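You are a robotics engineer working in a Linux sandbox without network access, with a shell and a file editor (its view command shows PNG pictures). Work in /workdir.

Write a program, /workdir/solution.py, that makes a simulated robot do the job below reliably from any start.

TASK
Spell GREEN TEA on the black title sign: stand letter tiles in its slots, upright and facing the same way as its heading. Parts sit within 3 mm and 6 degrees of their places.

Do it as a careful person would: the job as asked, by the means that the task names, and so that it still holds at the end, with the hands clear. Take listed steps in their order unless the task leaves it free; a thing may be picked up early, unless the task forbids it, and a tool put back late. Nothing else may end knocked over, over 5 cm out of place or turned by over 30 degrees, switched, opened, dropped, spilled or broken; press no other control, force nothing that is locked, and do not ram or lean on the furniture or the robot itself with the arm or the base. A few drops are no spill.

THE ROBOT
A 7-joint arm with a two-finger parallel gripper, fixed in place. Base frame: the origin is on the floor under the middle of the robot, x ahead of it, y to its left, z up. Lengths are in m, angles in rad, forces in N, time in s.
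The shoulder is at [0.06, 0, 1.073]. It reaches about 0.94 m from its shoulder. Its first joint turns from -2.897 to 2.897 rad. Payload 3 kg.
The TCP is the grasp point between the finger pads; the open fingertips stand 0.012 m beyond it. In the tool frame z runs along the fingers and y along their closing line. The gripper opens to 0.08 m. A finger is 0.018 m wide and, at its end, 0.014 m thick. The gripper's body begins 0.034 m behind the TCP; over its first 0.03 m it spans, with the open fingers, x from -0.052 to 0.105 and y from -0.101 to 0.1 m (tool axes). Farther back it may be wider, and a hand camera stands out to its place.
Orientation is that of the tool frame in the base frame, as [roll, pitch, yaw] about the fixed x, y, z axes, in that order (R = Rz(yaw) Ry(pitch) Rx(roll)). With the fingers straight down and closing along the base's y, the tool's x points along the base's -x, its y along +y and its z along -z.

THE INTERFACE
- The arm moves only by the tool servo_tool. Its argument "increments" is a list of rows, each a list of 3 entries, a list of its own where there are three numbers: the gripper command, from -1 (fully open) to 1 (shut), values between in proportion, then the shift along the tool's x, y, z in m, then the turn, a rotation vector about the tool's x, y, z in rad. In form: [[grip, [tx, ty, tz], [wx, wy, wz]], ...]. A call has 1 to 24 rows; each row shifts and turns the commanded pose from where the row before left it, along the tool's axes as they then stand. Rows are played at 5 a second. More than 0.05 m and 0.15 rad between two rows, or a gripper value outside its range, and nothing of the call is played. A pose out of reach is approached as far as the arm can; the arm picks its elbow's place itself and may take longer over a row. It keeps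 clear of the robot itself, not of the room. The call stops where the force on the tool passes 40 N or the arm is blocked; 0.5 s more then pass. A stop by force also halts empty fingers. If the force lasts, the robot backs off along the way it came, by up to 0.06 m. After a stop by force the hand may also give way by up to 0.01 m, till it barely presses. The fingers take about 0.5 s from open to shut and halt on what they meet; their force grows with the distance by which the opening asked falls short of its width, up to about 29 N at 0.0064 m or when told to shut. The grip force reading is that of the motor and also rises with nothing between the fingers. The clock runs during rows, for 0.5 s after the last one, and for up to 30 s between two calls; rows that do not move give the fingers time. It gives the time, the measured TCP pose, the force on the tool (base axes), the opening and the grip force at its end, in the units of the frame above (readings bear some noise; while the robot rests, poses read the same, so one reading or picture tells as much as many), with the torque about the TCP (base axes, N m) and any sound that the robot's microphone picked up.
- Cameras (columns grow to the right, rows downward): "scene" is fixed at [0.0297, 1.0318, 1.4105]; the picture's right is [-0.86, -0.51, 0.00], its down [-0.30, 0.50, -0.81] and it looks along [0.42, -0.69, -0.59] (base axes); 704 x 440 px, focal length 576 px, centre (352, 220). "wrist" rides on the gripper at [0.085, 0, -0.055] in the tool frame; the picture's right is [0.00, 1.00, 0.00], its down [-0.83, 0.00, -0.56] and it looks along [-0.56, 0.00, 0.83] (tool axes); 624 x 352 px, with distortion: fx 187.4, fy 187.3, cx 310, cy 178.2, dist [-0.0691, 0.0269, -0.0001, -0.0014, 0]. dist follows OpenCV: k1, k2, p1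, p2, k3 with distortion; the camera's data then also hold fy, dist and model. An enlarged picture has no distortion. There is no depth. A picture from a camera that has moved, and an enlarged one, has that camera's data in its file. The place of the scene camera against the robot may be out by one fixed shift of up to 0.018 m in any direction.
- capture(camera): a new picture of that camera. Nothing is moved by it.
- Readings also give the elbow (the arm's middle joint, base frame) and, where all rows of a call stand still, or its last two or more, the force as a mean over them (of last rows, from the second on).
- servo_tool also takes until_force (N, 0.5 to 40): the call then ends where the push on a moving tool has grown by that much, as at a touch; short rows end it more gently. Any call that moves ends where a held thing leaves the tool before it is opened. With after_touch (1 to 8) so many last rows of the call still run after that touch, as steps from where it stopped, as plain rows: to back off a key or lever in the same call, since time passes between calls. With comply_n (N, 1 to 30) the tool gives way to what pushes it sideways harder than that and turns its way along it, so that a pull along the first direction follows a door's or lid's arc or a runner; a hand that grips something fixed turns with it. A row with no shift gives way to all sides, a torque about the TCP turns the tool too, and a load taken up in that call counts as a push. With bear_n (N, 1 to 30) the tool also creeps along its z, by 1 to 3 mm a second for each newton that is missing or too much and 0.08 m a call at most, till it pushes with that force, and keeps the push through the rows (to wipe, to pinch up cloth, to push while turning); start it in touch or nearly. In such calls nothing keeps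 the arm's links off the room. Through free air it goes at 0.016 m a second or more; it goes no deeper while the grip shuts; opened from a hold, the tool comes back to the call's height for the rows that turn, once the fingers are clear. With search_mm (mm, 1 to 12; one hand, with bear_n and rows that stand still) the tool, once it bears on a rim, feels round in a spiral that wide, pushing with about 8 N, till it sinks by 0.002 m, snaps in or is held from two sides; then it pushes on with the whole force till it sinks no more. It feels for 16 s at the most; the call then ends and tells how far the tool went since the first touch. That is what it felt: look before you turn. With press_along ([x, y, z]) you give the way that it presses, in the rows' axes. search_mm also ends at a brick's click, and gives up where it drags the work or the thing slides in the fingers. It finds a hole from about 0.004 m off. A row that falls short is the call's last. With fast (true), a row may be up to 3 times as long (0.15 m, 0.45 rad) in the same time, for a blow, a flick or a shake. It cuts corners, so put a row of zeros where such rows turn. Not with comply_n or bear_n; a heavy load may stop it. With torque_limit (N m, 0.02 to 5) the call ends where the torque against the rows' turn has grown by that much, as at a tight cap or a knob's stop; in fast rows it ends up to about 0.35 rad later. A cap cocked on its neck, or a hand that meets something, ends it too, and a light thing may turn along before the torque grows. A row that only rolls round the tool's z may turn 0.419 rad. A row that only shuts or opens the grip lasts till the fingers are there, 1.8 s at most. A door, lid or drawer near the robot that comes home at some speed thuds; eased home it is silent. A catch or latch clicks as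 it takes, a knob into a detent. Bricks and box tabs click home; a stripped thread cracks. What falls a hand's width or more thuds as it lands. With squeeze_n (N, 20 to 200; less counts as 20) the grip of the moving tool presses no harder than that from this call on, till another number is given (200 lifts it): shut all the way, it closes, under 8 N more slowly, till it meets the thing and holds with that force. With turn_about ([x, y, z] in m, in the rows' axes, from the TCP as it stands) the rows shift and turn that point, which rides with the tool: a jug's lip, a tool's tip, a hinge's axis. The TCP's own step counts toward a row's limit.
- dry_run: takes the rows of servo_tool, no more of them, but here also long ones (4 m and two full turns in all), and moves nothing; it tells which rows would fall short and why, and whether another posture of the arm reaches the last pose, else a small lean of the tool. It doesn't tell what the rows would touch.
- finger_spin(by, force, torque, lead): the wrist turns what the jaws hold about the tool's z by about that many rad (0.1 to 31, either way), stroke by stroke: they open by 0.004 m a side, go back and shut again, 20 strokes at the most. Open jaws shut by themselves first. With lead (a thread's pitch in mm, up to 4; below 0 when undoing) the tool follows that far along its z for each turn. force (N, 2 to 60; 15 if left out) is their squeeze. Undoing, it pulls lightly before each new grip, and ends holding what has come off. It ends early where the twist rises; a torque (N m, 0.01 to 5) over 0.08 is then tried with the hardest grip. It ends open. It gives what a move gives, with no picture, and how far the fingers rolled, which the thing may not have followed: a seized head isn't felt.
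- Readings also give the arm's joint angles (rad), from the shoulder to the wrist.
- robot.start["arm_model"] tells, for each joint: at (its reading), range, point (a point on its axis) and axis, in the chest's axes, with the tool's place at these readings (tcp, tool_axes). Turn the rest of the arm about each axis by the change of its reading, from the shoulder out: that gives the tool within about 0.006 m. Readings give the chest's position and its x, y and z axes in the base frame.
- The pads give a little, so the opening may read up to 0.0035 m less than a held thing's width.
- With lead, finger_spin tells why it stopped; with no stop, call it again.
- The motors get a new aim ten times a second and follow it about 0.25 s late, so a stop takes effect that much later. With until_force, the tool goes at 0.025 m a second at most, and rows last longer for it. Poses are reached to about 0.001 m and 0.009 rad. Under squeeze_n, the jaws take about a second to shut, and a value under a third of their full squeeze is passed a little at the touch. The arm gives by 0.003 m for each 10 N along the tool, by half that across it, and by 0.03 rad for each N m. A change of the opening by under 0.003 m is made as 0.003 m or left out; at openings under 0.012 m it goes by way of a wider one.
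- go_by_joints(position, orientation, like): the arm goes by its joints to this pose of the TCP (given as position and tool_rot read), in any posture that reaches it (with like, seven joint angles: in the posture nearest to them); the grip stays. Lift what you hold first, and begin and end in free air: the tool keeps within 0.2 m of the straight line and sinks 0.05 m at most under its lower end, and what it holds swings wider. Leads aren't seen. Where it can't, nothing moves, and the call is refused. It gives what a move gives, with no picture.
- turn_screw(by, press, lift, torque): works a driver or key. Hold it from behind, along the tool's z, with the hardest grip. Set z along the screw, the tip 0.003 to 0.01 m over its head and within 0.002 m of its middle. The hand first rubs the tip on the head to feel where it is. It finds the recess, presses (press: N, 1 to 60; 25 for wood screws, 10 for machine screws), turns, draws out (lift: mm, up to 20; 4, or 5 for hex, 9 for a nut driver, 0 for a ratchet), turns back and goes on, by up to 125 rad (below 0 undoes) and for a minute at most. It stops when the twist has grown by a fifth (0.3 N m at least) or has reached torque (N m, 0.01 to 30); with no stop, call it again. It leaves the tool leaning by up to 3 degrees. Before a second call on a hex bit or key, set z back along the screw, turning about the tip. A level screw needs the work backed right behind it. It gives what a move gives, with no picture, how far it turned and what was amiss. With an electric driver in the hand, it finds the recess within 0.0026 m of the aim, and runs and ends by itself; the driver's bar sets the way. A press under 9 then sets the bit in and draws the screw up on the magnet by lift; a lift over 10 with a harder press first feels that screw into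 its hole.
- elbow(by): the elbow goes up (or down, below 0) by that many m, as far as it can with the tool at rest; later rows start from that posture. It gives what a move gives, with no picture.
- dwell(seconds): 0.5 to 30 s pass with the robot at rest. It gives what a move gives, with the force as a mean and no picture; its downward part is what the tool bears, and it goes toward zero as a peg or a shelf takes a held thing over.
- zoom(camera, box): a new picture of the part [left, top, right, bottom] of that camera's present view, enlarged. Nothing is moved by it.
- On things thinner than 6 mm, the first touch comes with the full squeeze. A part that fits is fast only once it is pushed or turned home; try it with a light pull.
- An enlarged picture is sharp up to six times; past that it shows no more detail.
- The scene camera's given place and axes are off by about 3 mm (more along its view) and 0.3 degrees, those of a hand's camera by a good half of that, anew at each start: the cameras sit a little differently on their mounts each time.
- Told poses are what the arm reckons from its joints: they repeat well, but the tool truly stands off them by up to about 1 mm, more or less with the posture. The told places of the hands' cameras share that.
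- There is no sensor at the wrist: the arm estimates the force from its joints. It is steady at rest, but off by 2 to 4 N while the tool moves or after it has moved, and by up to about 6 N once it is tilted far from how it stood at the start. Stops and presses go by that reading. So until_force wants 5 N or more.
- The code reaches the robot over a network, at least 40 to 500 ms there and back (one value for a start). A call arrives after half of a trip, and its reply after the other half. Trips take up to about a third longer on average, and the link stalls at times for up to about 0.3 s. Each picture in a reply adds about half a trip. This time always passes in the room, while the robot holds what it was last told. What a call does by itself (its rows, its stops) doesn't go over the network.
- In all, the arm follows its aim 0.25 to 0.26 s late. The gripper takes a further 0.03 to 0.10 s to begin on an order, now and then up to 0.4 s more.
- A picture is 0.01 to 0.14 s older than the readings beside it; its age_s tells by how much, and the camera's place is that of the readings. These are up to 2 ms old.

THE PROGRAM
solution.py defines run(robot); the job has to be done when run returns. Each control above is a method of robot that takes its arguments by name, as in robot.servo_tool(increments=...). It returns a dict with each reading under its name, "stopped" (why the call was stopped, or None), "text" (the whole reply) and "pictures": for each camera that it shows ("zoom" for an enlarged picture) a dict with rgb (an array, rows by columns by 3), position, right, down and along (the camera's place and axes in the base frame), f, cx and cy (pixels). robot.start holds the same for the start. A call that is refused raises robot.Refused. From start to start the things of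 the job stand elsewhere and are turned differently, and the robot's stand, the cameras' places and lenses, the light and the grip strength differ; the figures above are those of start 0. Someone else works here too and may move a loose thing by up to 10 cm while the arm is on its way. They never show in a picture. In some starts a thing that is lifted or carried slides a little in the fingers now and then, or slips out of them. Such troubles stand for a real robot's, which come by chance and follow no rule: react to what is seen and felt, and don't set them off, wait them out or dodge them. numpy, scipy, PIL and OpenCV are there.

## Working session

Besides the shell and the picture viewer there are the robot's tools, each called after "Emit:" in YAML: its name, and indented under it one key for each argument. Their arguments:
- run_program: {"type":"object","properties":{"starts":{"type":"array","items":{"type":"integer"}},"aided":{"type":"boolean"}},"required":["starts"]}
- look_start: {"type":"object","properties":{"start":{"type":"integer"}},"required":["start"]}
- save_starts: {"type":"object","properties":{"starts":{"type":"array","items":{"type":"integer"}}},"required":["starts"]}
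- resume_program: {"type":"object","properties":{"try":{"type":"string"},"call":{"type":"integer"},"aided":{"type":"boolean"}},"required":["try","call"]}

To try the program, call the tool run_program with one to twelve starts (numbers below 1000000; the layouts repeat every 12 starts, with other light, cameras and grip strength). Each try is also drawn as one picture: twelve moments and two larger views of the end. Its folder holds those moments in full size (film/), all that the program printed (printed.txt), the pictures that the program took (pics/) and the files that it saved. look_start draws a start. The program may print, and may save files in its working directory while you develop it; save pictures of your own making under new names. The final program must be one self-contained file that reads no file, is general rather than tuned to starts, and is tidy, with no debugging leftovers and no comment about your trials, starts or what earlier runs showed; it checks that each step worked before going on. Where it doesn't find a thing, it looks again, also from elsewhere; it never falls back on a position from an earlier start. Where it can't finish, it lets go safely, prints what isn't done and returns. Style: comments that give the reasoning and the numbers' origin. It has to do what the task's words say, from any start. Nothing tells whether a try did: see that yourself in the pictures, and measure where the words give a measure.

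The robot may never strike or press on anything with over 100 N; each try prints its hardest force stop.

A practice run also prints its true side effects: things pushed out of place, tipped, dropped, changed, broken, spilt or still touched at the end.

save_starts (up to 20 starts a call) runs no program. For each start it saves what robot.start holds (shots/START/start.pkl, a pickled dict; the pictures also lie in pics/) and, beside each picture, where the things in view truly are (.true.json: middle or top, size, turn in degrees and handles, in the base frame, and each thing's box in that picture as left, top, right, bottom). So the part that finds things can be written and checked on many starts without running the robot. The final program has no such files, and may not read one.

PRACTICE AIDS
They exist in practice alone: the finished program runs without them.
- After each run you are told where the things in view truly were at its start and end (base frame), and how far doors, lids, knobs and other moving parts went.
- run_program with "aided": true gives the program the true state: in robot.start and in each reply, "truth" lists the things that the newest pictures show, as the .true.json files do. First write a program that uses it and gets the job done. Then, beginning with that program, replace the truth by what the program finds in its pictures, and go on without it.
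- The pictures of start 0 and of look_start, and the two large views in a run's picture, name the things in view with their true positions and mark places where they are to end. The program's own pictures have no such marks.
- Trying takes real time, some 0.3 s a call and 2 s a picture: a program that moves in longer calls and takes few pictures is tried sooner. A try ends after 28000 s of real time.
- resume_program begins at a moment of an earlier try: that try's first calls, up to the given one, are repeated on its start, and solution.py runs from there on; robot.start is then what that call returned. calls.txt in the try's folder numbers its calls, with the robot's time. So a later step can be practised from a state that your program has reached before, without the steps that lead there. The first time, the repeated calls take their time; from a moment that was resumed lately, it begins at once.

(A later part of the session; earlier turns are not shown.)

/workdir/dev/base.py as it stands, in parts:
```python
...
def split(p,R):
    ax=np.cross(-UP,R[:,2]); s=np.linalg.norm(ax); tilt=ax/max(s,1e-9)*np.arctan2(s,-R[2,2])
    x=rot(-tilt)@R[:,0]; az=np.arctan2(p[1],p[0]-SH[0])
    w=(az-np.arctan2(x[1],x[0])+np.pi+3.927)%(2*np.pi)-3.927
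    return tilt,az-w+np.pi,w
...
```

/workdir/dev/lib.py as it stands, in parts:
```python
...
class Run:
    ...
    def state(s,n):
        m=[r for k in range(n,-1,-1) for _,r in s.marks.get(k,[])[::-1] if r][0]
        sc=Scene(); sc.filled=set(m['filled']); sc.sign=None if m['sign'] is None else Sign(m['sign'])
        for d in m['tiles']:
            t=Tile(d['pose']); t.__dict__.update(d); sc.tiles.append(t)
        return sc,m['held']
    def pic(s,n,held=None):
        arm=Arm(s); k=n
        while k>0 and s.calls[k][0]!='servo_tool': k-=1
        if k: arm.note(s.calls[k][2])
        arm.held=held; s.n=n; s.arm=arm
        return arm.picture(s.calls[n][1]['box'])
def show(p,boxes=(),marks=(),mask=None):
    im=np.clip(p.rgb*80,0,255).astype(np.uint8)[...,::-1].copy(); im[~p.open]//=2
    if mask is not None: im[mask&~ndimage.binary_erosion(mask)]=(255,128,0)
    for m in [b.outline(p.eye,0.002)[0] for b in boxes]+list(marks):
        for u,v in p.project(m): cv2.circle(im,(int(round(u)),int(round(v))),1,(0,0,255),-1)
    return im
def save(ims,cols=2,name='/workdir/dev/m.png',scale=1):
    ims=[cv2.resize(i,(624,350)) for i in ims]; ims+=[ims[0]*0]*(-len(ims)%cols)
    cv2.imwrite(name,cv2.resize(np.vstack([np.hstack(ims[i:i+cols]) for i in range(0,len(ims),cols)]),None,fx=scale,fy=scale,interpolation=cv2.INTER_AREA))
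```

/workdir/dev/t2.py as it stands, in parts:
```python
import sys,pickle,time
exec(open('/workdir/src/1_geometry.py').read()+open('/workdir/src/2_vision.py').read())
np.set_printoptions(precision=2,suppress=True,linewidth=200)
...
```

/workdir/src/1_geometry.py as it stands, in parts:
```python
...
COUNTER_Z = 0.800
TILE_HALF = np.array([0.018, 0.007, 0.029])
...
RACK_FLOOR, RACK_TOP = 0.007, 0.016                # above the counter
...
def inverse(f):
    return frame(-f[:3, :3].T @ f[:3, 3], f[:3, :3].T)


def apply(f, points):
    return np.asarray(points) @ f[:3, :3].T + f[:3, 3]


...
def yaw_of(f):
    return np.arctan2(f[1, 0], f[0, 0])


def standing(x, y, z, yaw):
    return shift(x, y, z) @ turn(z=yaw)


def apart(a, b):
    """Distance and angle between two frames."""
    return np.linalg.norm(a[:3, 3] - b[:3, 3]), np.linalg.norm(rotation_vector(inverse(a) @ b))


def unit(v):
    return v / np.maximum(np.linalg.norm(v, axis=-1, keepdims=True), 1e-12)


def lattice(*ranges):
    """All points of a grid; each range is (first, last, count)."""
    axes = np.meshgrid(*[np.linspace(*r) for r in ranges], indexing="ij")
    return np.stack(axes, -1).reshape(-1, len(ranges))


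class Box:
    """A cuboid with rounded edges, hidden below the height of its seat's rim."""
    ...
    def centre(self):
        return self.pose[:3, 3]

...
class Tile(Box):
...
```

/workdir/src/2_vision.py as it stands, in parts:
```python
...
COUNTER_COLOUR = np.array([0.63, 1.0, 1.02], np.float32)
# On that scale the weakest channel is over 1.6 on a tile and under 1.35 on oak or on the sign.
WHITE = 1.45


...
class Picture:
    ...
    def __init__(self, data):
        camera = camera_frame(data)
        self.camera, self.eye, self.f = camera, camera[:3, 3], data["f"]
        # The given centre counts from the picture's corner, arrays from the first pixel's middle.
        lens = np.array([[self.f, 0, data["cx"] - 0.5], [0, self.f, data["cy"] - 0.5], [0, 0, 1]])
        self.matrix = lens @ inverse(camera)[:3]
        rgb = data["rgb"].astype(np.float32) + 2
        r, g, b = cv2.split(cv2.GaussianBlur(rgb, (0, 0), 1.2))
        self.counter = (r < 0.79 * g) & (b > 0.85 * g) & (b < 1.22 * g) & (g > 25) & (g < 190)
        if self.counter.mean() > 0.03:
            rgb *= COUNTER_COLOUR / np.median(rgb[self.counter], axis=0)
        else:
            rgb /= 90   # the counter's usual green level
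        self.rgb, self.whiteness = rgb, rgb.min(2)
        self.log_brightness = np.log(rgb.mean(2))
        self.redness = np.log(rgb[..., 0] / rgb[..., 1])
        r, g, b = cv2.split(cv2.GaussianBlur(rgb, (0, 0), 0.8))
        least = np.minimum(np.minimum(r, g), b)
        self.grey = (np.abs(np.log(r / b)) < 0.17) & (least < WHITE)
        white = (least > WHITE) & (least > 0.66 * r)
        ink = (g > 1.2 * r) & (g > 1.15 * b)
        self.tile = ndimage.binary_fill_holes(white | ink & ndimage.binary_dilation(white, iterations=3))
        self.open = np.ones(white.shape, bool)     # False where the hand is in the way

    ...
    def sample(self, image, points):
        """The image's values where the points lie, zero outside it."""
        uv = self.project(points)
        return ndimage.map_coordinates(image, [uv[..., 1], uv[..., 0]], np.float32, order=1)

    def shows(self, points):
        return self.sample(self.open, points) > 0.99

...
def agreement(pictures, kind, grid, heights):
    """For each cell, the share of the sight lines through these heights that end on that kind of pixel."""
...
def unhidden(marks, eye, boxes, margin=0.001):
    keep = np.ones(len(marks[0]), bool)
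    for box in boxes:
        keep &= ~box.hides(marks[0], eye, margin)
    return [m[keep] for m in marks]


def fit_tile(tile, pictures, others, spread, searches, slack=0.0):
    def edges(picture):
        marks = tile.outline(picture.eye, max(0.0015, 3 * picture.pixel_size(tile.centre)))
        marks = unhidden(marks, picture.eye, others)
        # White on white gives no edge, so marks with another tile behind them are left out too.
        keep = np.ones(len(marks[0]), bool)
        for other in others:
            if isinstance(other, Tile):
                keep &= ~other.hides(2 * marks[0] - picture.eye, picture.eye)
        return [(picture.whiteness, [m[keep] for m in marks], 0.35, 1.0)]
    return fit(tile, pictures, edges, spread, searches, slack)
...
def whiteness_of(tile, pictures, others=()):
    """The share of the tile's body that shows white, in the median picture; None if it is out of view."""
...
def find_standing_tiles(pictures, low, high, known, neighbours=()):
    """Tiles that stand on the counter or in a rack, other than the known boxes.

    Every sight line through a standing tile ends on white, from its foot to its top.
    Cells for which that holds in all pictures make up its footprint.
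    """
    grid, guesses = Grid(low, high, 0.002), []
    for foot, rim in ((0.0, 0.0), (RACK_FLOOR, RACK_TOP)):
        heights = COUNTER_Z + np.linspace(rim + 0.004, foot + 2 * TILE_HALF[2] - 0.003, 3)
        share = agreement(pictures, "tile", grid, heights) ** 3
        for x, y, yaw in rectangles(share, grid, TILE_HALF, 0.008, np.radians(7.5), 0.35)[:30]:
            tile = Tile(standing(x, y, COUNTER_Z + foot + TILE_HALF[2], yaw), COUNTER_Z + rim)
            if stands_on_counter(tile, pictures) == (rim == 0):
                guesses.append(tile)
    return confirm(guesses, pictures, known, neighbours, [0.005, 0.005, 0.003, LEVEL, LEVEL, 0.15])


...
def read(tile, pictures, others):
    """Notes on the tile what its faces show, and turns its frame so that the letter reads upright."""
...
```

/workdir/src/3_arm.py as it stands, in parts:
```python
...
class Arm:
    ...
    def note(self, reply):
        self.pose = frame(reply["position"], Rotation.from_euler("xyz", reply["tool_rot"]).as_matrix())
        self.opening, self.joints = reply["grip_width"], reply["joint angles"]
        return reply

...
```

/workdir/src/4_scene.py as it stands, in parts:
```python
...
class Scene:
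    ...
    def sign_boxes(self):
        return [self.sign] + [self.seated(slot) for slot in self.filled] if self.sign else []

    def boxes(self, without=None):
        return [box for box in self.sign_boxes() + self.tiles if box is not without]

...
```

```bash
cd /workdir && cat > dev/a.py <<'E'
exec(open('/workdir/dev/lib.py').read())
r=Run('008_start25')
for n,(name,kw,rep) in r.calls.items():
    if name=='elbow': print(n,np.round(r.calls[n-1][2]['joint angles'],2),np.round(rep['joint angles'],2),rep['text'][:160].replace('\n',' | '))
print(r.start['arm_model'])
E
python dev/a.py | cut -c1-330 | head -40; python dev/a.py | tail -1
```

```text
2 [-0.02 -0.09 -0.25  2.07 -0.02  1.06  0.01] [-0.02 -0.09 -0.25  2.07 -0.02  1.06  0.02] clock: 3.7 | position: [0.5852, -0.1505, 1.1196] | tool_rot: [3.138, 0.1, 2.864] | force: [-0.2, -1.2, 1.0] | wrist_torque: [0.05, -0.08, 0.03] | grip_width: 0.08 | gripper
11 [ 0.46 -0.09  0.27  2.07  0.03  1.06 -0.02] [ 0.46 -0.09  0.27  2.07  0.03  1.06 -0.02] clock: 13.0 | position: [0.464, 0.3671, 1.1197] | tool_rot: [-3.141, 0.098, -2.405] | force: [-1.4, -0.5, 2.2] | wrist_torque: [-0.03, -0.16, 0.18] | grip_width: 0.08 | gri
14 [ 0.58 -0.1   0.4   2.08  0.04  1.06 -0.02] [ 0.58 -0.1   0.4   2.08  0.04  1.06 -0.02] clock: 15.9 | position: [0.3589, 0.4569, 1.1197] | tool_rot: [-3.137, 0.099, -2.154] | force: [-0.5, -0.4, 1.0] | wrist_torque: [0.07, -0.01, 0.2] | grip_width: 0.08 | grip
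17 [ 0.7  -0.11  0.53  2.08  0.06  1.06 -0.04] [ 0.7  -0.11  0.53  2.08  0.06  1.06 -0.04] clock: 18.9 | position: [0.2347, 0.5172, 1.1198] | tool_rot: [-3.138, 0.099, -1.897] | force: [-2.0, -0.3, 0.9] | wrist_torque: [0.03, -0.22, 0.1] | grip_width: 0.08 | grip
20 [ 0.82 -0.12  0.65  2.08  0.09  1.06 -0.06] [ 0.82 -0.12  0.65  2.08  0.09  1.06 -0.06] clock: 21.8 | position: [0.0988, 0.5444, 1.1195] | tool_rot: [3.14, 0.101, -1.642] | force: [-1.0, -0.7, 1.5] | wrist_torque: [0.18, -0.2, 0.04] | grip_width: 0.08 | grippe
24 [-0.3   1.02 -0.51  0.97  0.5   1.   -2.99] [-0.36  0.99 -0.39  0.98  0.37  0.98 -2.94] clock: 34.4 | position: [0.7551, -0.4524, 0.9449] | tool_rot: [-3.065, -0.237, -0.925] | force: [-0.8, -0.2, 2.6] | wrist_torque: [0.05, 0.05, 0.16] | grip_width: 0.08 | gr
27 [-0.45  0.85 -0.36  1.23  0.38  0.87 -3.1 ] [-0.57  0.83 -0.19  1.23  0.21  0.85 -3.02] clock: 37.4 | position: [0.6761, -0.5136, 0.945] | tool_rot: [-3.065, -0.237, -0.925] | force: [-0.5, 0.2, 1.9] | wrist_torque: [-0.05, 0.09, 0.14] | grip_width: 0.08 | gri
31 [ 0.5   0.49 -0.52  1.75  0.28  0.98  0.45] [ 0.35  0.45 -0.33  1.75  0.17  0.96  0.52] clock: 45.2 | position: [0.7155, 0.0334, 0.9638] | tool_rot: [-3.142, 0.003, 2.571] | force: [-0.2, 1.2, 1.4] | wrist_torque: [0.0, -0.08, 0.09] | grip_width: 0.08 | grippe
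34 [ 0.38  0.89 -0.25  1.    0.2   1.26  0.74] [ 0.38  0.89 -0.25  1.    0.2   1.26  0.74] clock: 48.4 | position: [0.8128, 0.185, 0.9631] | tool_rot: [-3.142, 0.003, 2.571] | force: [-0.8, -1.7, 1.3] | wrist_torque: [0.2, -0.09, 0.14] | grip_width: 0.08 | grippe
37 [ 0.46  0.74 -0.25  1.27  0.18  1.15  0.77] [ 0.46  0.74 -0.25  1.27  0.18  1.15  0.77] clock: 51.0 | position: [0.7732, 0.2095, 0.9632] | tool_rot: [-3.142, 0.003, 2.571] | force: [-0.3, -0.6, 1.2] | wrist_torque: [0.08, -0.08, 0.11] | grip_width: 0.08 | grip
40 [ 0.39  0.34 -0.32  1.92  0.13  0.9   0.58] [ 0.39  0.34 -0.32  1.92  0.13  0.9   0.58] clock: 54.2 | position: [0.6757, 0.0584, 0.9635] | tool_rot: [-3.142, 0.003, 2.571] | force: [-0.1, 0.0, 0.3] | wrist_torque: [0.03, -0.02, 0.09] | grip_width: 0.08 | gripp
43 [ 0.44  0.24 -0.31  2.06  0.09  0.85  0.64] [ 0.44  0.24 -0.31  2.06  0.09  0.85  0.64] clock: 56.8 | position: [0.6373, 0.0835, 0.9631] | tool_rot: [-3.14, 0.002, 2.579] | force: [-0.9, -0.2, 1.2] | wrist_torque: [0.1, -0.03, 0.07] | grip_width: 0.08 | grippe
46 [ 0.5   0.62 -0.22  1.47  0.14  1.07  0.83] [ 0.5   0.62 -0.22  1.47  0.14  1.07  0.83] clock: 60.0 | position: [0.7321, 0.2358, 0.9633] | tool_rot: [-3.14, 0.002, 2.579] | force: [-0.6, 0.2, 1.6] | wrist_torque: [0.0, -0.14, 0.14] | grip_width: 0.08 | gripper
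50 [-0.03  0.44  0.34  1.8  -0.19  0.93 -2.44] [-0.03  0.44  0.34  1.8  -0.19  0.93 -2.44] clock: 68.2 | position: [0.6857, 0.1733, 0.955] | tool_rot: [3.14, -0.006, -0.316] | force: [0.1, -1.0, 0.8] | wrist_torque: [0.17, -0.09, 0.09] | grip_width: 0.08 | grippe
53 [ 0.27  0.85  0.32  1.12 -0.25  1.21 -2.25] [ 0.27  0.84  0.32  1.13 -0.25  1.2  -2.25] clock: 71.4 | position: [0.7408, 0.3447, 0.9555] | tool_rot: [-3.14, -0.001, -0.316] | force: [0.4, -1.2, 1.8] | wrist_torque: [0.13, 0.02, 0.12] | grip_width: 0.08 | gripp
56 [ 0.27  0.72  0.29  1.32 -0.21  1.13 -2.  ] [ 0.27  0.72  0.29  1.32 -0.21  1.13 -2.  ] clock: 74.0 | position: [0.7138, 0.3375, 0.9618] | tool_rot: [-3.141, -0.001, -0.56] | force: [0.9, 1.9, 1.9] | wrist_torque: [-0.11, -0.01, 0.01] | grip_width: 0.08 | grip
59 [ 0.02  0.26  0.31  2.05 -0.1   0.85 -2.19] [ 0.02  0.26  0.31  2.05 -0.1   0.85 -2.19] clock: 77.1 | position: [0.6177, 0.1854, 0.9622] | tool_rot: [-3.141, -0.001, -0.56] | force: [-0.2, -0.6, 1.8] | wrist_torque: [0.13, -0.04, 0.03] | grip_width: 0.08 | gri
62 [ 0.81  0.51  0.6   1.75 -0.34  0.99 -0.87] [ 1.04  0.45  0.33  1.76 -0.18  0.96 -0.97] clock: 82.8 | position: [0.2188, 0.6352, 0.9614] | tool_rot: [-3.142, -0.002, -0.74] | force: [-0.1, -0.4, 2.0] | wrist_torque: [0.13, 0.12, 0.09] | grip_width: 0.08 | grip
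65 [ 1.11  1.    0.27  0.82 -0.23  1.35 -1.09] [ 1.11  1.    0.27  0.82 -0.23  1.35 -1.09] clock: 85.9 | position: [0.3208, 0.7448, 0.9641] | tool_rot: [-3.142, -0.002, -0.74] | force: [-0.6, -0.3, 2.3] | wrist_torque: [0.05, -0.11, 0.02] | grip_width: 0.08 | gri
68 [ 1.06  0.77  0.3   1.23 -0.22  1.18 -1.04] [ 1.06  0.77  0.3   1.23 -0.22  1.18 -1.04] clock: 88.5 | position: [0.2906, 0.7111, 0.9644] | tool_rot: [-3.142, -0.002, -0.74] | force: [-0.4, 0.3, 1.5] | wrist_torque: [-0.02, -0.07, 0.05] | grip_width: 0.08 | gri
71 [ 1.    0.26  0.4   2.04 -0.14  0.86 -0.92] [ 1.    0.26  0.4   2.04 -0.14  0.86 -0.92] clock: 91.7 | position: [0.1683, 0.579, 0.964] | tool_rot: [-3.138, -0.002, -0.742] | force: [-1.2, 0.2, 0.8] | wrist_torque: [0.05, -0.09, 0.04] | grip_width: 0.08 | gripp
74 [ 1.07  0.5   0.38  1.69 -0.22  0.99 -0.87] [ 1.07  0.5   0.38  1.7  -0.22  0.99 -0.87] clock: 94.5 | position: [0.1783, 0.6585, 0.9629] | tool_rot: [-3.138, -0.002, -0.742] | force: [0.7, 0.0, 0.2] | wrist_torque: [-0.02, 0.1, 0.05] | grip_width: 0.08 | gripp
77 [ 1.11  0.81  0.34  1.18 -0.26  1.2  -0.96] [ 1.11  0.81  0.34  1.18 -0.26  1.19 -0.96] clock: 97.3 | position: [0.2453, 0.7325, 0.9628] | tool_rot: [-3.138, -0.002, -0.742] | force: [-1.7, -0.9, 0.7] | wrist_torque: [0.02, -0.25, 0.11] | grip_width: 0.08 | gr
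80 [ 1.12  0.86  0.33  1.08 -0.27  1.24 -0.98] [ 1.12  0.86  0.33  1.08 -0.27  1.24 -0.98] clock: 99.7 | position: [0.2552, 0.7423, 0.9632] | tool_rot: [-3.138, -0.002, -0.733] | force: [-1.7, -0.1, 1.5] | wrist_torque: [-0.01, -0.12, 0.15] | grip_width: 0.08 | g
83 [ 1.08  0.34  0.4   1.94 -0.17  0.9  -0.85] [ 1.08  0.34  0.4   1.94 -0.17  0.9  -0.85] clock: 102.9 | position: [0.135, 0.6096, 0.9636] | tool_rot: [-3.138, -0.002, -0.733] | force: [0.2, -0.3, 1.1] | wrist_torque: [0.08, 0.11, -0.03] | grip_width: 0.08 | gri
86 [ 1.14  0.57  0.38  1.58 -0.24  1.03 -0.85] [ 1.14  0.57  0.38  1.58 -0.24  1.03 -0.85] clock: 105.5 | position: [0.1452, 0.6862, 0.9629] | tool_rot: [-3.138, -0.002, -0.707] | force: [0.5, 1.1, 1.3] | wrist_torque: [-0.08, 0.05, 0.09] | grip_width: 0.08 | gri
89 [ 1.2   0.92  0.33  0.98 -0.28  1.28 -0.95] [ 1.2   0.92  0.33  0.98 -0.28  1.28 -0.95] clock: 108.3 | position: [0.2098, 0.7623, 0.9632] | tool_rot: [-3.138, -0.002, -0.707] | force: [-0.5, -1.3, 1.4] | wrist_torque: [0.08, -0.09, 0.13] | grip_width: 0.08 | g
92 [ 1.23  1.02  0.32  0.8  -0.28  1.36 -0.96] [ 1.23  1.02  0.32  0.8  -0.28  1.36 -0.96] clock: 110.7 | position: [0.2192, 0.7751, 0.9635] | tool_rot: [-3.138, -0.002, -0.724] | force: [-0.8, 1.1, -0.2] | wrist_torque: [-0.03, -0.08, 0.02] | grip_width: 0.08 | 
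95 [ 1.12  0.42  0.43  1.82 -0.22  0.94 -0.77] [ 1.12  0.42  0.43  1.82 -0.22  0.94 -0.77] clock: 113.9 | position: [0.0998, 0.6401, 0.9628] | tool_rot: [-3.138, -0.002, -0.724] | force: [-1.3, -0.6, -0.7] | wrist_torque: [0.13, -0.21, 0.16] | grip_width: 0.08 | 
{'at': [0.18867, -0.65188, 0.0199, 2.55569, 0.01309, 1.23883, 0.19949], 'range': [[-2.86234, 2.86234], [-1.72788, 1.72788], [-2.86234, 2.86234], [0.10472, 3.03687], [-2.86234, 2.86234], [-0.57596, 3.12414], [-3.64774, 2.07694]], 'point': [[0.06, 0.0, 0.0], [0.06, 0.0, 0.0], [-0.1283, -0.0359, 0.2512], [-0.0642, -0.022, 0.3012], 
{'at': [0.18867, -0.65188, 0.0199, 2.55569, 0.01309, 1.23883, 0.19949], 'range': [[-2.86234, 2.86234], [-1.72788, 1.72788], [-2.86234, 2.86234], [0.10472, 3.03687], [-2.86234, 2.86234], [-0.57596, 3.12414], [-3.64774, 2.07694]], 'point': [[0.06, 0.0, 0.0], [0.06, 0.0, 0.0], [-0.1283, -0.0359, 0.2512], [-0.0642, -0.022, 0.3012], [0.3177, 0.0566, 0.2537], [0.3177, 0.0566, 0.2537], [0.4038, 0.0741, 0.1466]], 'axis': [[0.0, 0.0, 1.0], [-0.1875, 0.9823, 0.0], [-0.5959, -0.1138, 0.795], [-0.203, 0.9791, -0.0121], [0.9261, 0.188, -0.327], [-0.1988, 0.98, 0.0003], [-0.0011, 0.0001, -1.0]], 'slides': [False, False, False, False, False, False, False], 'tcp': [0.4037, 0.0741, 0.0466], 'tool_axes': [[-1.0, -0.0008, 0.0011], [-0.0008, 1.0, 0.0001], [-0.0011, 0.0001, -1.0]]}
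```

```bash
cd /workdir && cat > dev/a.py <<'E'
exec(open('/workdir/dev/lib.py').read())
ims=[]
for name in sorted(os.listdir('/workdir/runs')):
    if not name.startswith('008'): continue
    r=Run(name)
    lines=open(r.dir+'/trace.txt').read().split('\n')
    for i,l in enumerate(lines):
        if '! inspect' in l:
            ns=[]
            for k in range(i,0,-1):
                if '> inspect' in lines[k]: print(name,lines[k]); break
                m=re.search(r'#(\d+) zoom',lines[k])
                if m: ns.append(int(m.group(1)))
            print(ns)
            for n in ns[::-1]:
                p=r.pic(n); ims.append(show(p,mask=p.tile))
save(ims,4,scale=0.7)
print(r.start['truth'][0])
E
python dev/a.py
```

```text
008_start24   26.0 > inspect Tile[{1} (0.7205 0.1525 0.8281 yaw 124.6 tilt 0.0) rim 0.800]
[24, 22]
008_start25   21.8 > inspect Tile[- (0.8067 -0.5312 0.8360 yaw 127.3 tilt 0.0) rim 0.816]
[28, 25]
008_start25   60.0 > inspect Tile[G (0.7689 0.2399 0.8303 yaw -18.0 tilt 0.0) rim 0.816]
[54, 51]
008_start27   41.9 > inspect Tile[G (0.7863 0.2903 0.8357 yaw -34.9 tilt 0.0) rim 0.816]
[36, 33]
008_start31   61.8 > inspect Tile[{1} (0.5927 0.3196 0.8300 yaw 147.8 tilt 0.0) rim 0.800]
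[55, 52]
{'name': 'title sign', 'centre': [0.609, 0.467, 0.818], 'size': [0.39, 0.062, 0.036], 'yaw': -88.0, 'tilt': 0, 'foot_top_z': [0.8, 0.836]}
```

View /workdir/dev/m.png

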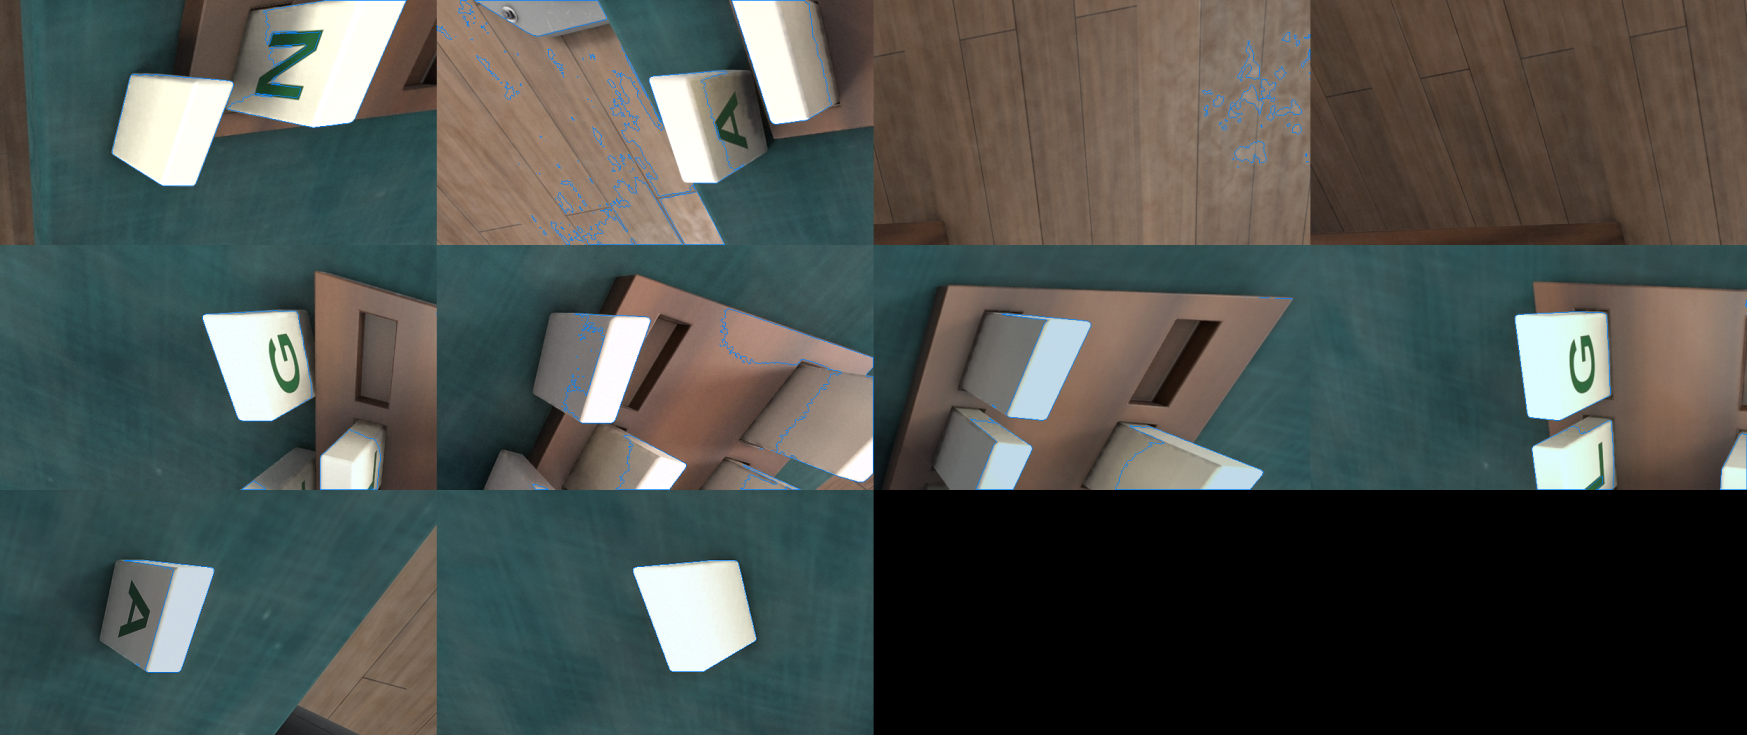

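```bash
cd /workdir && cat > dev/looks.py <<'E'
exec(open('/workdir/dev/lib.py').read())
def truth_of(r):
    things=[]
    for rep in [r.start]+[c[2] for c in r.calls.values()]:
        for t in rep.get('truth') or []:
            if not any(o['name']==t['name'] and np.linalg.norm(np.array(o['centre'])-t['centre'])<0.004 for o in things): things.append(t)
    return things
def looks(r):
    lines=open(r.dir+'/trace.txt').read().split('\n'); out=[]; cur=None
    for l in lines:
        if '> inspect' in l:
            m=re.search(r'\(([-\d.]+) ([-\d.]+) ([-\d.]+) yaw ([-\d.]+).*rim ([\d.]+)',l); v=list(map(float,m.groups()))
            cur=[Tile(standing(*v[:3],np.radians(v[3])),COUNTER_Z+RACK_TOP if v[4]>0.81 else COUNTER_Z),[]]; out.append(cur)
        m=re.search(r'#(\d+) zoom',l)
        if m and cur is not None: cur[1].append(int(m.group(1)))
    return [o for o in out if len(o[1])==2]
RUNS=[Run(n) for n in sorted(os.listdir('/workdir/runs')) if n.startswith('008')]
E
cat > dev/a.py <<'E'
exec(open('/workdir/dev/looks.py').read())
for t in truth_of(RUNS[0]): print(t)
E
python dev/a.py | cut -c1-200; python -c "import matplotlib; print(matplotlib.__version__)"
```

```text
{'name': 'title sign', 'centre': [0.586, 0.528, 0.818], 'size': [0.39, 0.062, 0.036], 'yaw': -79.0, 'tilt': 0, 'foot_top_z': [0.8, 0.836]}
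{'name': 'letter g tile', 'centre': [0.816, 0.279, 0.829], 'size': [0.036, 0.014, 0.058], 'yaw': 126.0, 'tilt': 0, 'foot_top_z': [0.8, 0.858]}
{'name': 'letter r tile', 'centre': [0.353, 0.69, 0.836], 'size': [0.036, 0.014, 0.058], 'yaw': -51.0, 'tilt': 0, 'foot_top_z': [0.807, 0.865]}
{'name': 'letter e tile', 'centre': [0.294, 0.642, 0.836], 'size': [0.036, 0.014, 0.058], 'yaw': -51.0, 'tilt': 0, 'foot_top_z': [0.807, 0.865]}
{'name': 'letter e tile', 'centre': [0.383, 0.653, 0.836], 'size': [0.036, 0.014, 0.058], 'yaw': -51.0, 'tilt': 0, 'foot_top_z': [0.807, 0.865]}
{'name': 'letter n tile', 'centre': [0.74, 0.194, 0.836], 'size': [0.036, 0.014, 0.058], 'yaw': -48.0, 'tilt': 0, 'foot_top_z': [0.807, 0.865]}
{'name': 'letter t tile', 'centre': [0.265, 0.678, 0.836], 'size': [0.036, 0.014, 0.058], 'yaw': -51.0, 'tilt': 0, 'foot_top_z': [0.807, 0.865]}
{'name': 'letter e tile', 'centre': [0.734, 0.314, 0.836], 'size': [0.036, 0.014, 0.058], 'yaw': -48.0, 'tilt': 0, 'foot_top_z': [0.807, 0.865]}
{'name': 'letter a tile', 'centre': [0.721, 0.152, 0.829], 'size': [0.036, 0.014, 0.058], 'yaw': 124.0, 'tilt': 0, 'foot_top_z': [0.8, 0.858]}
{'name': 'letter k tile', 'centre': [0.709, 0.229, 0.836], 'size': [0.036, 0.014, 0.058], 'yaw': -48.0, 'tilt': 0, 'foot_top_z': [0.807, 0.865]}
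{'name': 'letter l tile', 'centre': [0.765, 0.279, 0.836], 'size': [0.036, 0.014, 0.058], 'yaw': -48.0, 'tilt': 0, 'foot_top_z': [0.807, 0.865]}
{'name': 'walnut letter rack', 'centre': [0.737, 0.254, 0.808], 'size': [0.152, 0.13, 0.016], 'yaw': -48.0, 'tilt': 0, 'foot_top_z': [0.8, 0.816]}
{'name': 'shot glass', 'centre': [0.962, 0.283, 0.83], 'size': [0.05, 0.049, 0.06], 'yaw': -45.0, 'tilt': 0, 'foot_top_z': [0.8, 0.86]}
{'name': 'letter m tile', 'centre': [0.324, 0.605, 0.836], 'size': [0.036, 0.014, 0.058], 'yaw': -51.0, 'tilt': 0, 'foot_top_z': [0.807, 0.865]}
{'name': 'oak letter rack', 'centre': [0.324, 0.666, 0.808], 'size': [0.152, 0.13, 0.016], 'yaw': -51.0, 'tilt': 0, 'foot_top_z': [0.8, 0.816]}
{'name': 'letter s tile', 'centre': [0.324, 0.726, 0.836], 'size': [0.036, 0.014, 0.058], 'yaw': -51.0, 'tilt': 0, 'foot_top_z': [0.807, 0.865]}
{'name': 'bottle cap', 'centre': [0.354, 0.869, 0.916], 'size': [0.023, 0.023, 0.033], 'yaw': -35.0, 'tilt': 0, 'foot_top_z': [0.899, 0.932]}
{'name': 'bitters bottle', 'centre': [0.354, 0.869, 0.865], 'size': [0.044, 0.044, 0.129], 'yaw': -35.0, 'tilt': 0, 'foot_top_z': [0.8, 0.929]}
{'name': 'highball glass', 'centre': [1.082, 0.29, 0.873], 'size': [0.059, 0.058, 0.146], 'yaw': -45.0, 'tilt': 0, 'foot_top_z': [0.8, 0.946]}
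{'name': 'cocktail glass', 'centre': [1.195, 0.12, 0.87], 'size': [0.103, 0.1, 0.14], 'yaw': -45.0, 'tilt': 0, 'foot_top_z': [0.8, 0.94], 'handles': [[1.195, 0.12, 0.852]]}
{'name': 'highball glass', 'centre': [1.223, 0.29, 0.873], 'size': [0.059, 0.058, 0.146], 'yaw': -45.0, 'tilt': 0, 'foot_top_z': [0.8, 0.946]}
{'name': 'small shaker cap', 'centre': [0.946, 0.574, 0.934], 'size': [0.038, 0.038, 0.025], 'yaw': -67.0, 'tilt': 0, 'foot_top_z': [0.921, 0.946]}
{'name': 'shaker strainer top', 'centre': [0.946, 0.574, 0.911], 'size': [0.073, 0.071, 0.046], 'yaw': -67.0, 'tilt': 0, 'foot_top_z': [0.887, 0.934]}
{'name': 'orange cocktail shaker', 'centre': [0.946, 0.574, 0.85], 'size': [0.068, 0.066, 0.087], 'yaw': -67.0, 'tilt': 0, 'foot_top_z': [0.806, 0.894]}
{'name': 'green liqueur bottle', 'centre': [0.576, 0.909, 0.967], 'size': [0.078, 0.078, 0.307], 'yaw': -57.0, 'tilt': 0, 'foot_top_z': [0.814, 1.121]}
{'name': 'spirit measure', 'centre': [0.29, 0.997, 0.844], 'size': [0.044, 0.042, 0.088], 'yaw': -45.0, 'tilt': 0, 'foot_top_z': [0.8, 0.888]}Traceback (most recent call last):
  File "<string>", line 1, in <module>
    import matplotlib; print(matplotlib.__version__)
    ^^^^^^^^^^^^^^^^^
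ModuleNotFoundError: No module named 'matplotlib'
```

```bash
cd /workdir && cat >> dev/looks.py <<'E'
def true_boxes(r):
    out=[]
    for t in truth_of(r):
        n=t['name']
        if 'tile' in n:
            b=Tile(standing(*t['centre'],np.radians(t['yaw'])),COUNTER_Z+RACK_TOP if t['centre'][2]>0.833 else COUNTER_Z); b.letter=n.split()[1].upper(); b.kind='tile'
        elif 'rack' in n or 'sign' in n:
            b=Box(standing(*t['centre'],np.radians(t['yaw'])),np.array(t['size'])/2); b.kind=n.split()[0]
        else: continue
        out.append(b)
    return out
E
cat > dev/a.py <<'E'
exec(open('/workdir/dev/looks.py').read())
S={}
for r in RUNS:
    B=true_boxes(r)
    for t,ns in looks(r):
        for n in ns:
            p=r.pic(n); rgb=cv2.GaussianBlur(p.rgb,(0,0),1.0)
            for b in B:
                if b.kind=='tile':
                    sets={'top':lattice((-.012,.012,4),(-.002,.002,2),(.029,.029,1))}
                    for s in(-1,1):
                        if s*b.pose[:3,1]@unit(p.eye-b.centre)>0.25 and s>0: sets['side']=lattice((-.011,.011,5),(s*.007,s*.007,1),(-.012,.022,8))
                else: sets={b.kind:lattice((-b.half[0]+.006,b.half[0]-.006,30),(-b.half[1]+.006,b.half[1]-.006,20),(b.half[2],b.half[2],1))}
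                for k,pts in sets.items():
                    P=apply(b.pose,pts); P=P[p.shows(P)]
                    P=unhidden([P],p.eye,[o for o in B if o is not b],0.005)[0]
                    if len(P): S.setdefault(k,[]).append(np.column_stack([p.sample(rgb[...,c],P) for c in range(3)]))
cols={'top':(0,200,0),'side':(255,0,0),'oak':(0,160,255),'walnut':(0,0,160),'title':(120,120,120)}
im=np.full((700,1400,3),255,np.uint8)
for k in ['oak','walnut','title','side','top']:
    v=np.vstack(S[k]); v=v[np.random.permutation(len(v))[:6000]]
    br=np.log(v[:,2]/v[:,0]); gr=np.log(v[:,1]/v[:,0])
    print(k,len(v),'b',np.percentile(v[:,2],[1,10,50,90,99]),'b/r',np.percentile(np.exp(br),[1,10,50,90,99]),'g/r',np.percentile(np.exp(gr),[1,10,50,90,99]))
    for a,b,c in zip(br,gr,v[:,2]):
        cv2.circle(im,(int(550+a*450),int(690-c*170)),1,cols[k],-1)
        cv2.circle(im,(int(1250+a*450),int(150-b*700)),1,cols[k],-1)
for a in np.arange(-1,.21,.2): cv2.putText(im,'%.1f'%a,(int(540+a*450),698),0,.4,(0,0,0)); cv2.putText(im,'%.1f'%a,(int(1240+a*450),698),0,.4,(0,0,0))
for c in np.arange(0.5,4,.5): cv2.putText(im,'%.1f'%c,(5,int(690-c*170)),0,.4,(0,0,0))
for c in np.arange(-.7,.2,.1): cv2.putText(im,'%.1f'%c,(720,int(150-c*700)),0,.4,(0,0,0))
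cv2.imwrite('dev/m.png',im)
E
python dev/a.py
```

```text
oak 6000 b [0.54 0.89 1.18 1.45 1.91] b/r [0.46 0.5  0.53 0.56 0.61] g/r [0.71 0.74 0.77 0.8  0.84]
walnut 6000 b [0.26 0.65 0.94 1.25 1.56] b/r [0.5  0.6  0.68 0.76 0.83] g/r [0.66 0.73 0.79 0.85 0.9 ]Traceback (most recent call last):
  File "/workdir/dev/a.py", line 21, in <module>
    v=np.vstack(S[k]); v=v[np.random.permutation(len(v))[:6000]]
                ~^^^
KeyError: 'title'
```

View /workdir/dev/m.png

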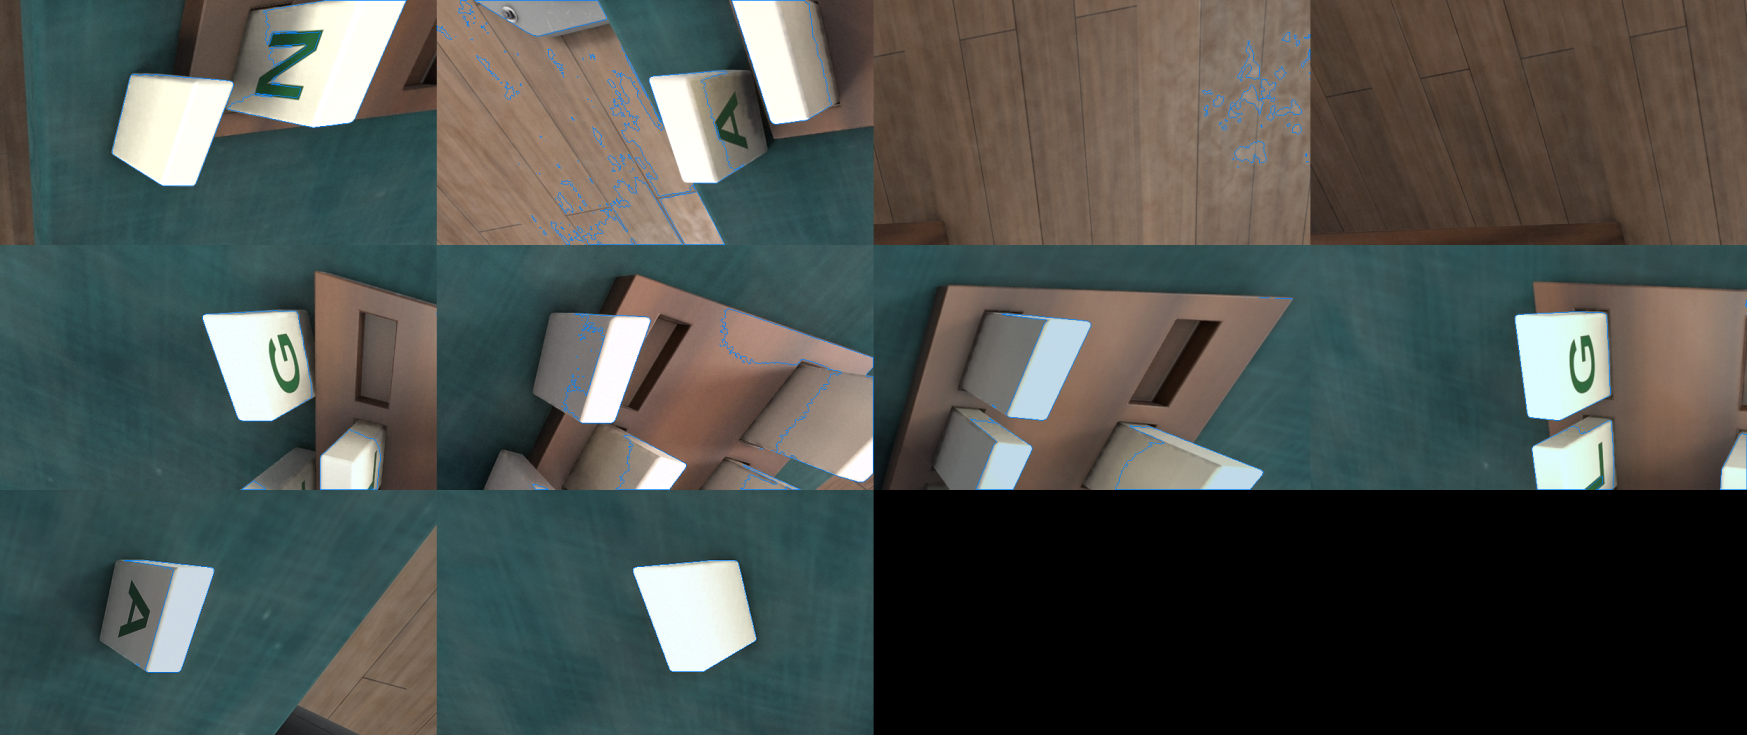

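```bash
cd /workdir && sed -i "s/'walnut','title','side'/'walnut','side'/" dev/a.py && python dev/a.py
```

```text
oak 6000 b [0.55 0.89 1.17 1.46 1.97] b/r [0.47 0.5  0.53 0.56 0.61] g/r [0.71 0.74 0.77 0.8  0.84]
walnut 6000 b [0.27 0.65 0.93 1.25 1.55] b/r [0.5  0.6  0.68 0.76 0.83] g/r [0.66 0.73 0.79 0.85 0.9 ]
side 6000 b [1.04 1.25 1.63 2.24 3.  ] b/r [0.69 0.73 0.81 0.92 1.01] g/r [0.85 0.87 0.92 0.99 1.04]
top 2857 b [2.37 2.85 3.33 3.92 4.88] b/r [0.86 0.91 0.97 1.1  1.21] g/r [0.93 0.97 1.01 1.1  1.19]
```

View /workdir/dev/m.png

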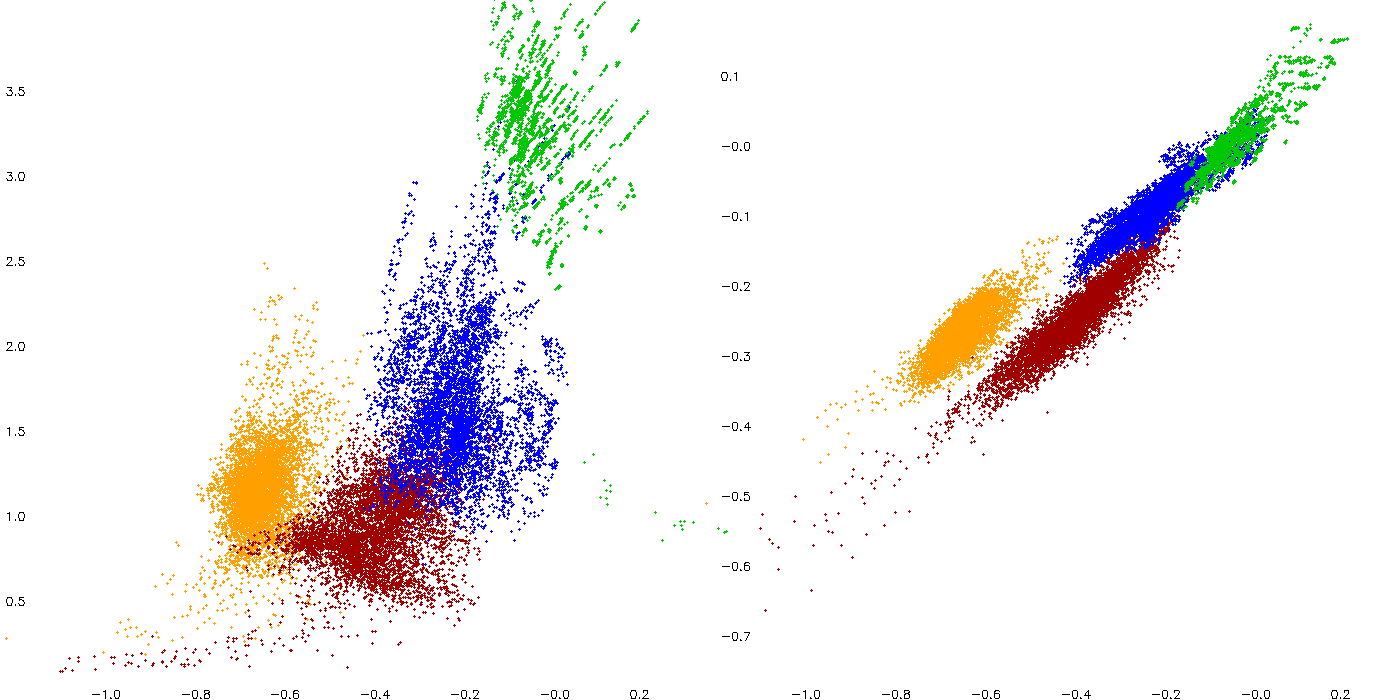

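```bash
cd /workdir && python - <<'E'
import re
s=open('src/2_vision.py').read()
s=s.replace('''# On that scale the weakest channel is over 1.6 on a tile and under 1.35 on oak or on the sign.
WHITE = 1.45
''','''# On that scale the weakest channel is over 2.3 on a tile's top, which nothing else reaches, and over 1.0
# on a face in the shade. Wood can be as bright as such a face, but its green is under 0.8 of its red.
BRIGHT, PALE = 2.0, 1.0


def paleness(rgb):
    """The weakest channel, dimmed where the colour is that of wood."""
    r, g, b = cv2.split(cv2.GaussianBlur(rgb, (0, 0), 0.8))
    return rgb.min(2) * np.clip(np.minimum(g / r - 0.74, b / r - 0.58) / 0.13, 0.4, 1)
''')
s=s.replace('''        self.rgb, self.whiteness = rgb, rgb.min(2)
''','''        self.rgb, pale = rgb, paleness(rgb)
        self.whiteness = np.log(pale + 0.3)
''')
s=s.replace('''        least = np.minimum(np.minimum(r, g), b)
        self.grey = (np.abs(np.log(r / b)) < 0.17) & (least < WHITE)
        white = (least > WHITE) & (least > 0.66 * r)
        ink = (g > 1.2 * r) & (g > 1.15 * b)
''','''        pale = cv2.GaussianBlur(pale, (0, 0), 0.8)
        self.grey = (np.abs(np.log(r / b)) < 0.17) & (pale < 1.45)
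        self.bright, white = pale > BRIGHT, (pale > PALE) & ~self.counter
        ink = (g > 1.2 * r) & (g > 1.15 * b)
''')
s=s.replace('[m[keep] for m in marks], 0.35, 1.0)]','[m[keep] for m in marks], 0.2, 1.0)]')
s=s.replace('''        heights = COUNTER_Z + np.linspace(rim + 0.004, foot + 2 * TILE_HALF[2] - 0.003, 3)
        share = agreement(pictures, "tile", grid, heights) ** 3
''','''        top = COUNTER_Z + foot + 2 * TILE_HALF[2]
        share = (agreement(pictures, "bright", grid, [top - 0.001])
                 * agreement(pictures, "tile", grid, [COUNTER_Z + rim + 0.006, top - 0.025])) ** 2
''')
open('src/2_vision.py','w').write(s)
E
cat > dev/t8.py <<'E'
exec(open('/workdir/dev/looks.py').read())
errs=[];bad=[];nread=0;tot=0
_fit=fit; SH=[]
def fit(*a,**k):
    r=_fit(*a,**k); a[0].share=r; return r
for r in RUNS:
    B=true_boxes(r); T=[b for b in B if b.kind=='tile']
    for t,ns in looks(r):
        tr=min(T,key=lambda b:np.linalg.norm(b.centre-t.centre))
        if np.linalg.norm(tr.centre-t.centre)>0.03: continue
        sc,_=r.state(ns[0]); P=[r.pic(n) for n in ns]; tot+=1
        found=find_standing_tiles(P,t.centre[:2]-0.05,t.centre[:2]+0.05,sc.sign_boxes(),sc.tiles)
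        seen=min(found,key=lambda o:apart(o.pose,t.pose)[0],default=None)
        ok=seen is not None and np.linalg.norm(seen.centre-tr.centre)<0.005 and seen.rim==tr.rim
        if ok:
            e=apply(inverse(tr.pose),seen.centre)*1000; dy=(np.degrees(yaw_of(seen.pose)-yaw_of(tr.pose))+90)%180-90
            errs.append([*e,dy,seen.share,whiteness_of(seen,P)])
            read(seen,P,[b for b in sc.boxes() if np.linalg.norm(b.centre-seen.centre)>0.02])
            ok=seen.letter==tr.letter and abs(apart(seen.pose,tr.pose)[1])<0.1
        if not ok:
            print(r.dir[-7:],ns,tr.letter,tr.rim,None if seen is None else (1000*(seen.centre-tr.centre),seen.rim,seen.letter,seen.blank))
            bad+=[show(p,[seen] if seen else [],mask=p.tile) for p in P]
errs=np.array(errs); print(tot,len(errs),'rms',np.sqrt((errs[:,:4]**2).mean(0)),'max',np.abs(errs[:,:4]).max(0),'share',np.sort(errs[:,4])[:8],'white',np.sort(errs[:,5])[:8])
if bad: save(bad[:16],4,scale=0.7)
E
python dev/t8.py
```

```text
start24 [22, 24] A 0.8 (array([-0.12,  1.04, -0.27]), 0.8, None, {1})
start24 [34, 36] G 0.8 (array([0.55, 0.79, 0.27]), 0.8160000000000001, None, set())
start32 [26, 29] N 0.8 (array([-1.23,  0.52, -0.5 ]), 0.8160000000000001, None, set())
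88 86 rms [1.62 1.1  1.   1.33] max [3.18 2.13 2.34 4.68] share [0.97 0.97 0.98 0.99 0.99 0.99 0.99 1.  ] white [0.9  0.96 0.98 1.   1.   1.   1.   1.  ]
```

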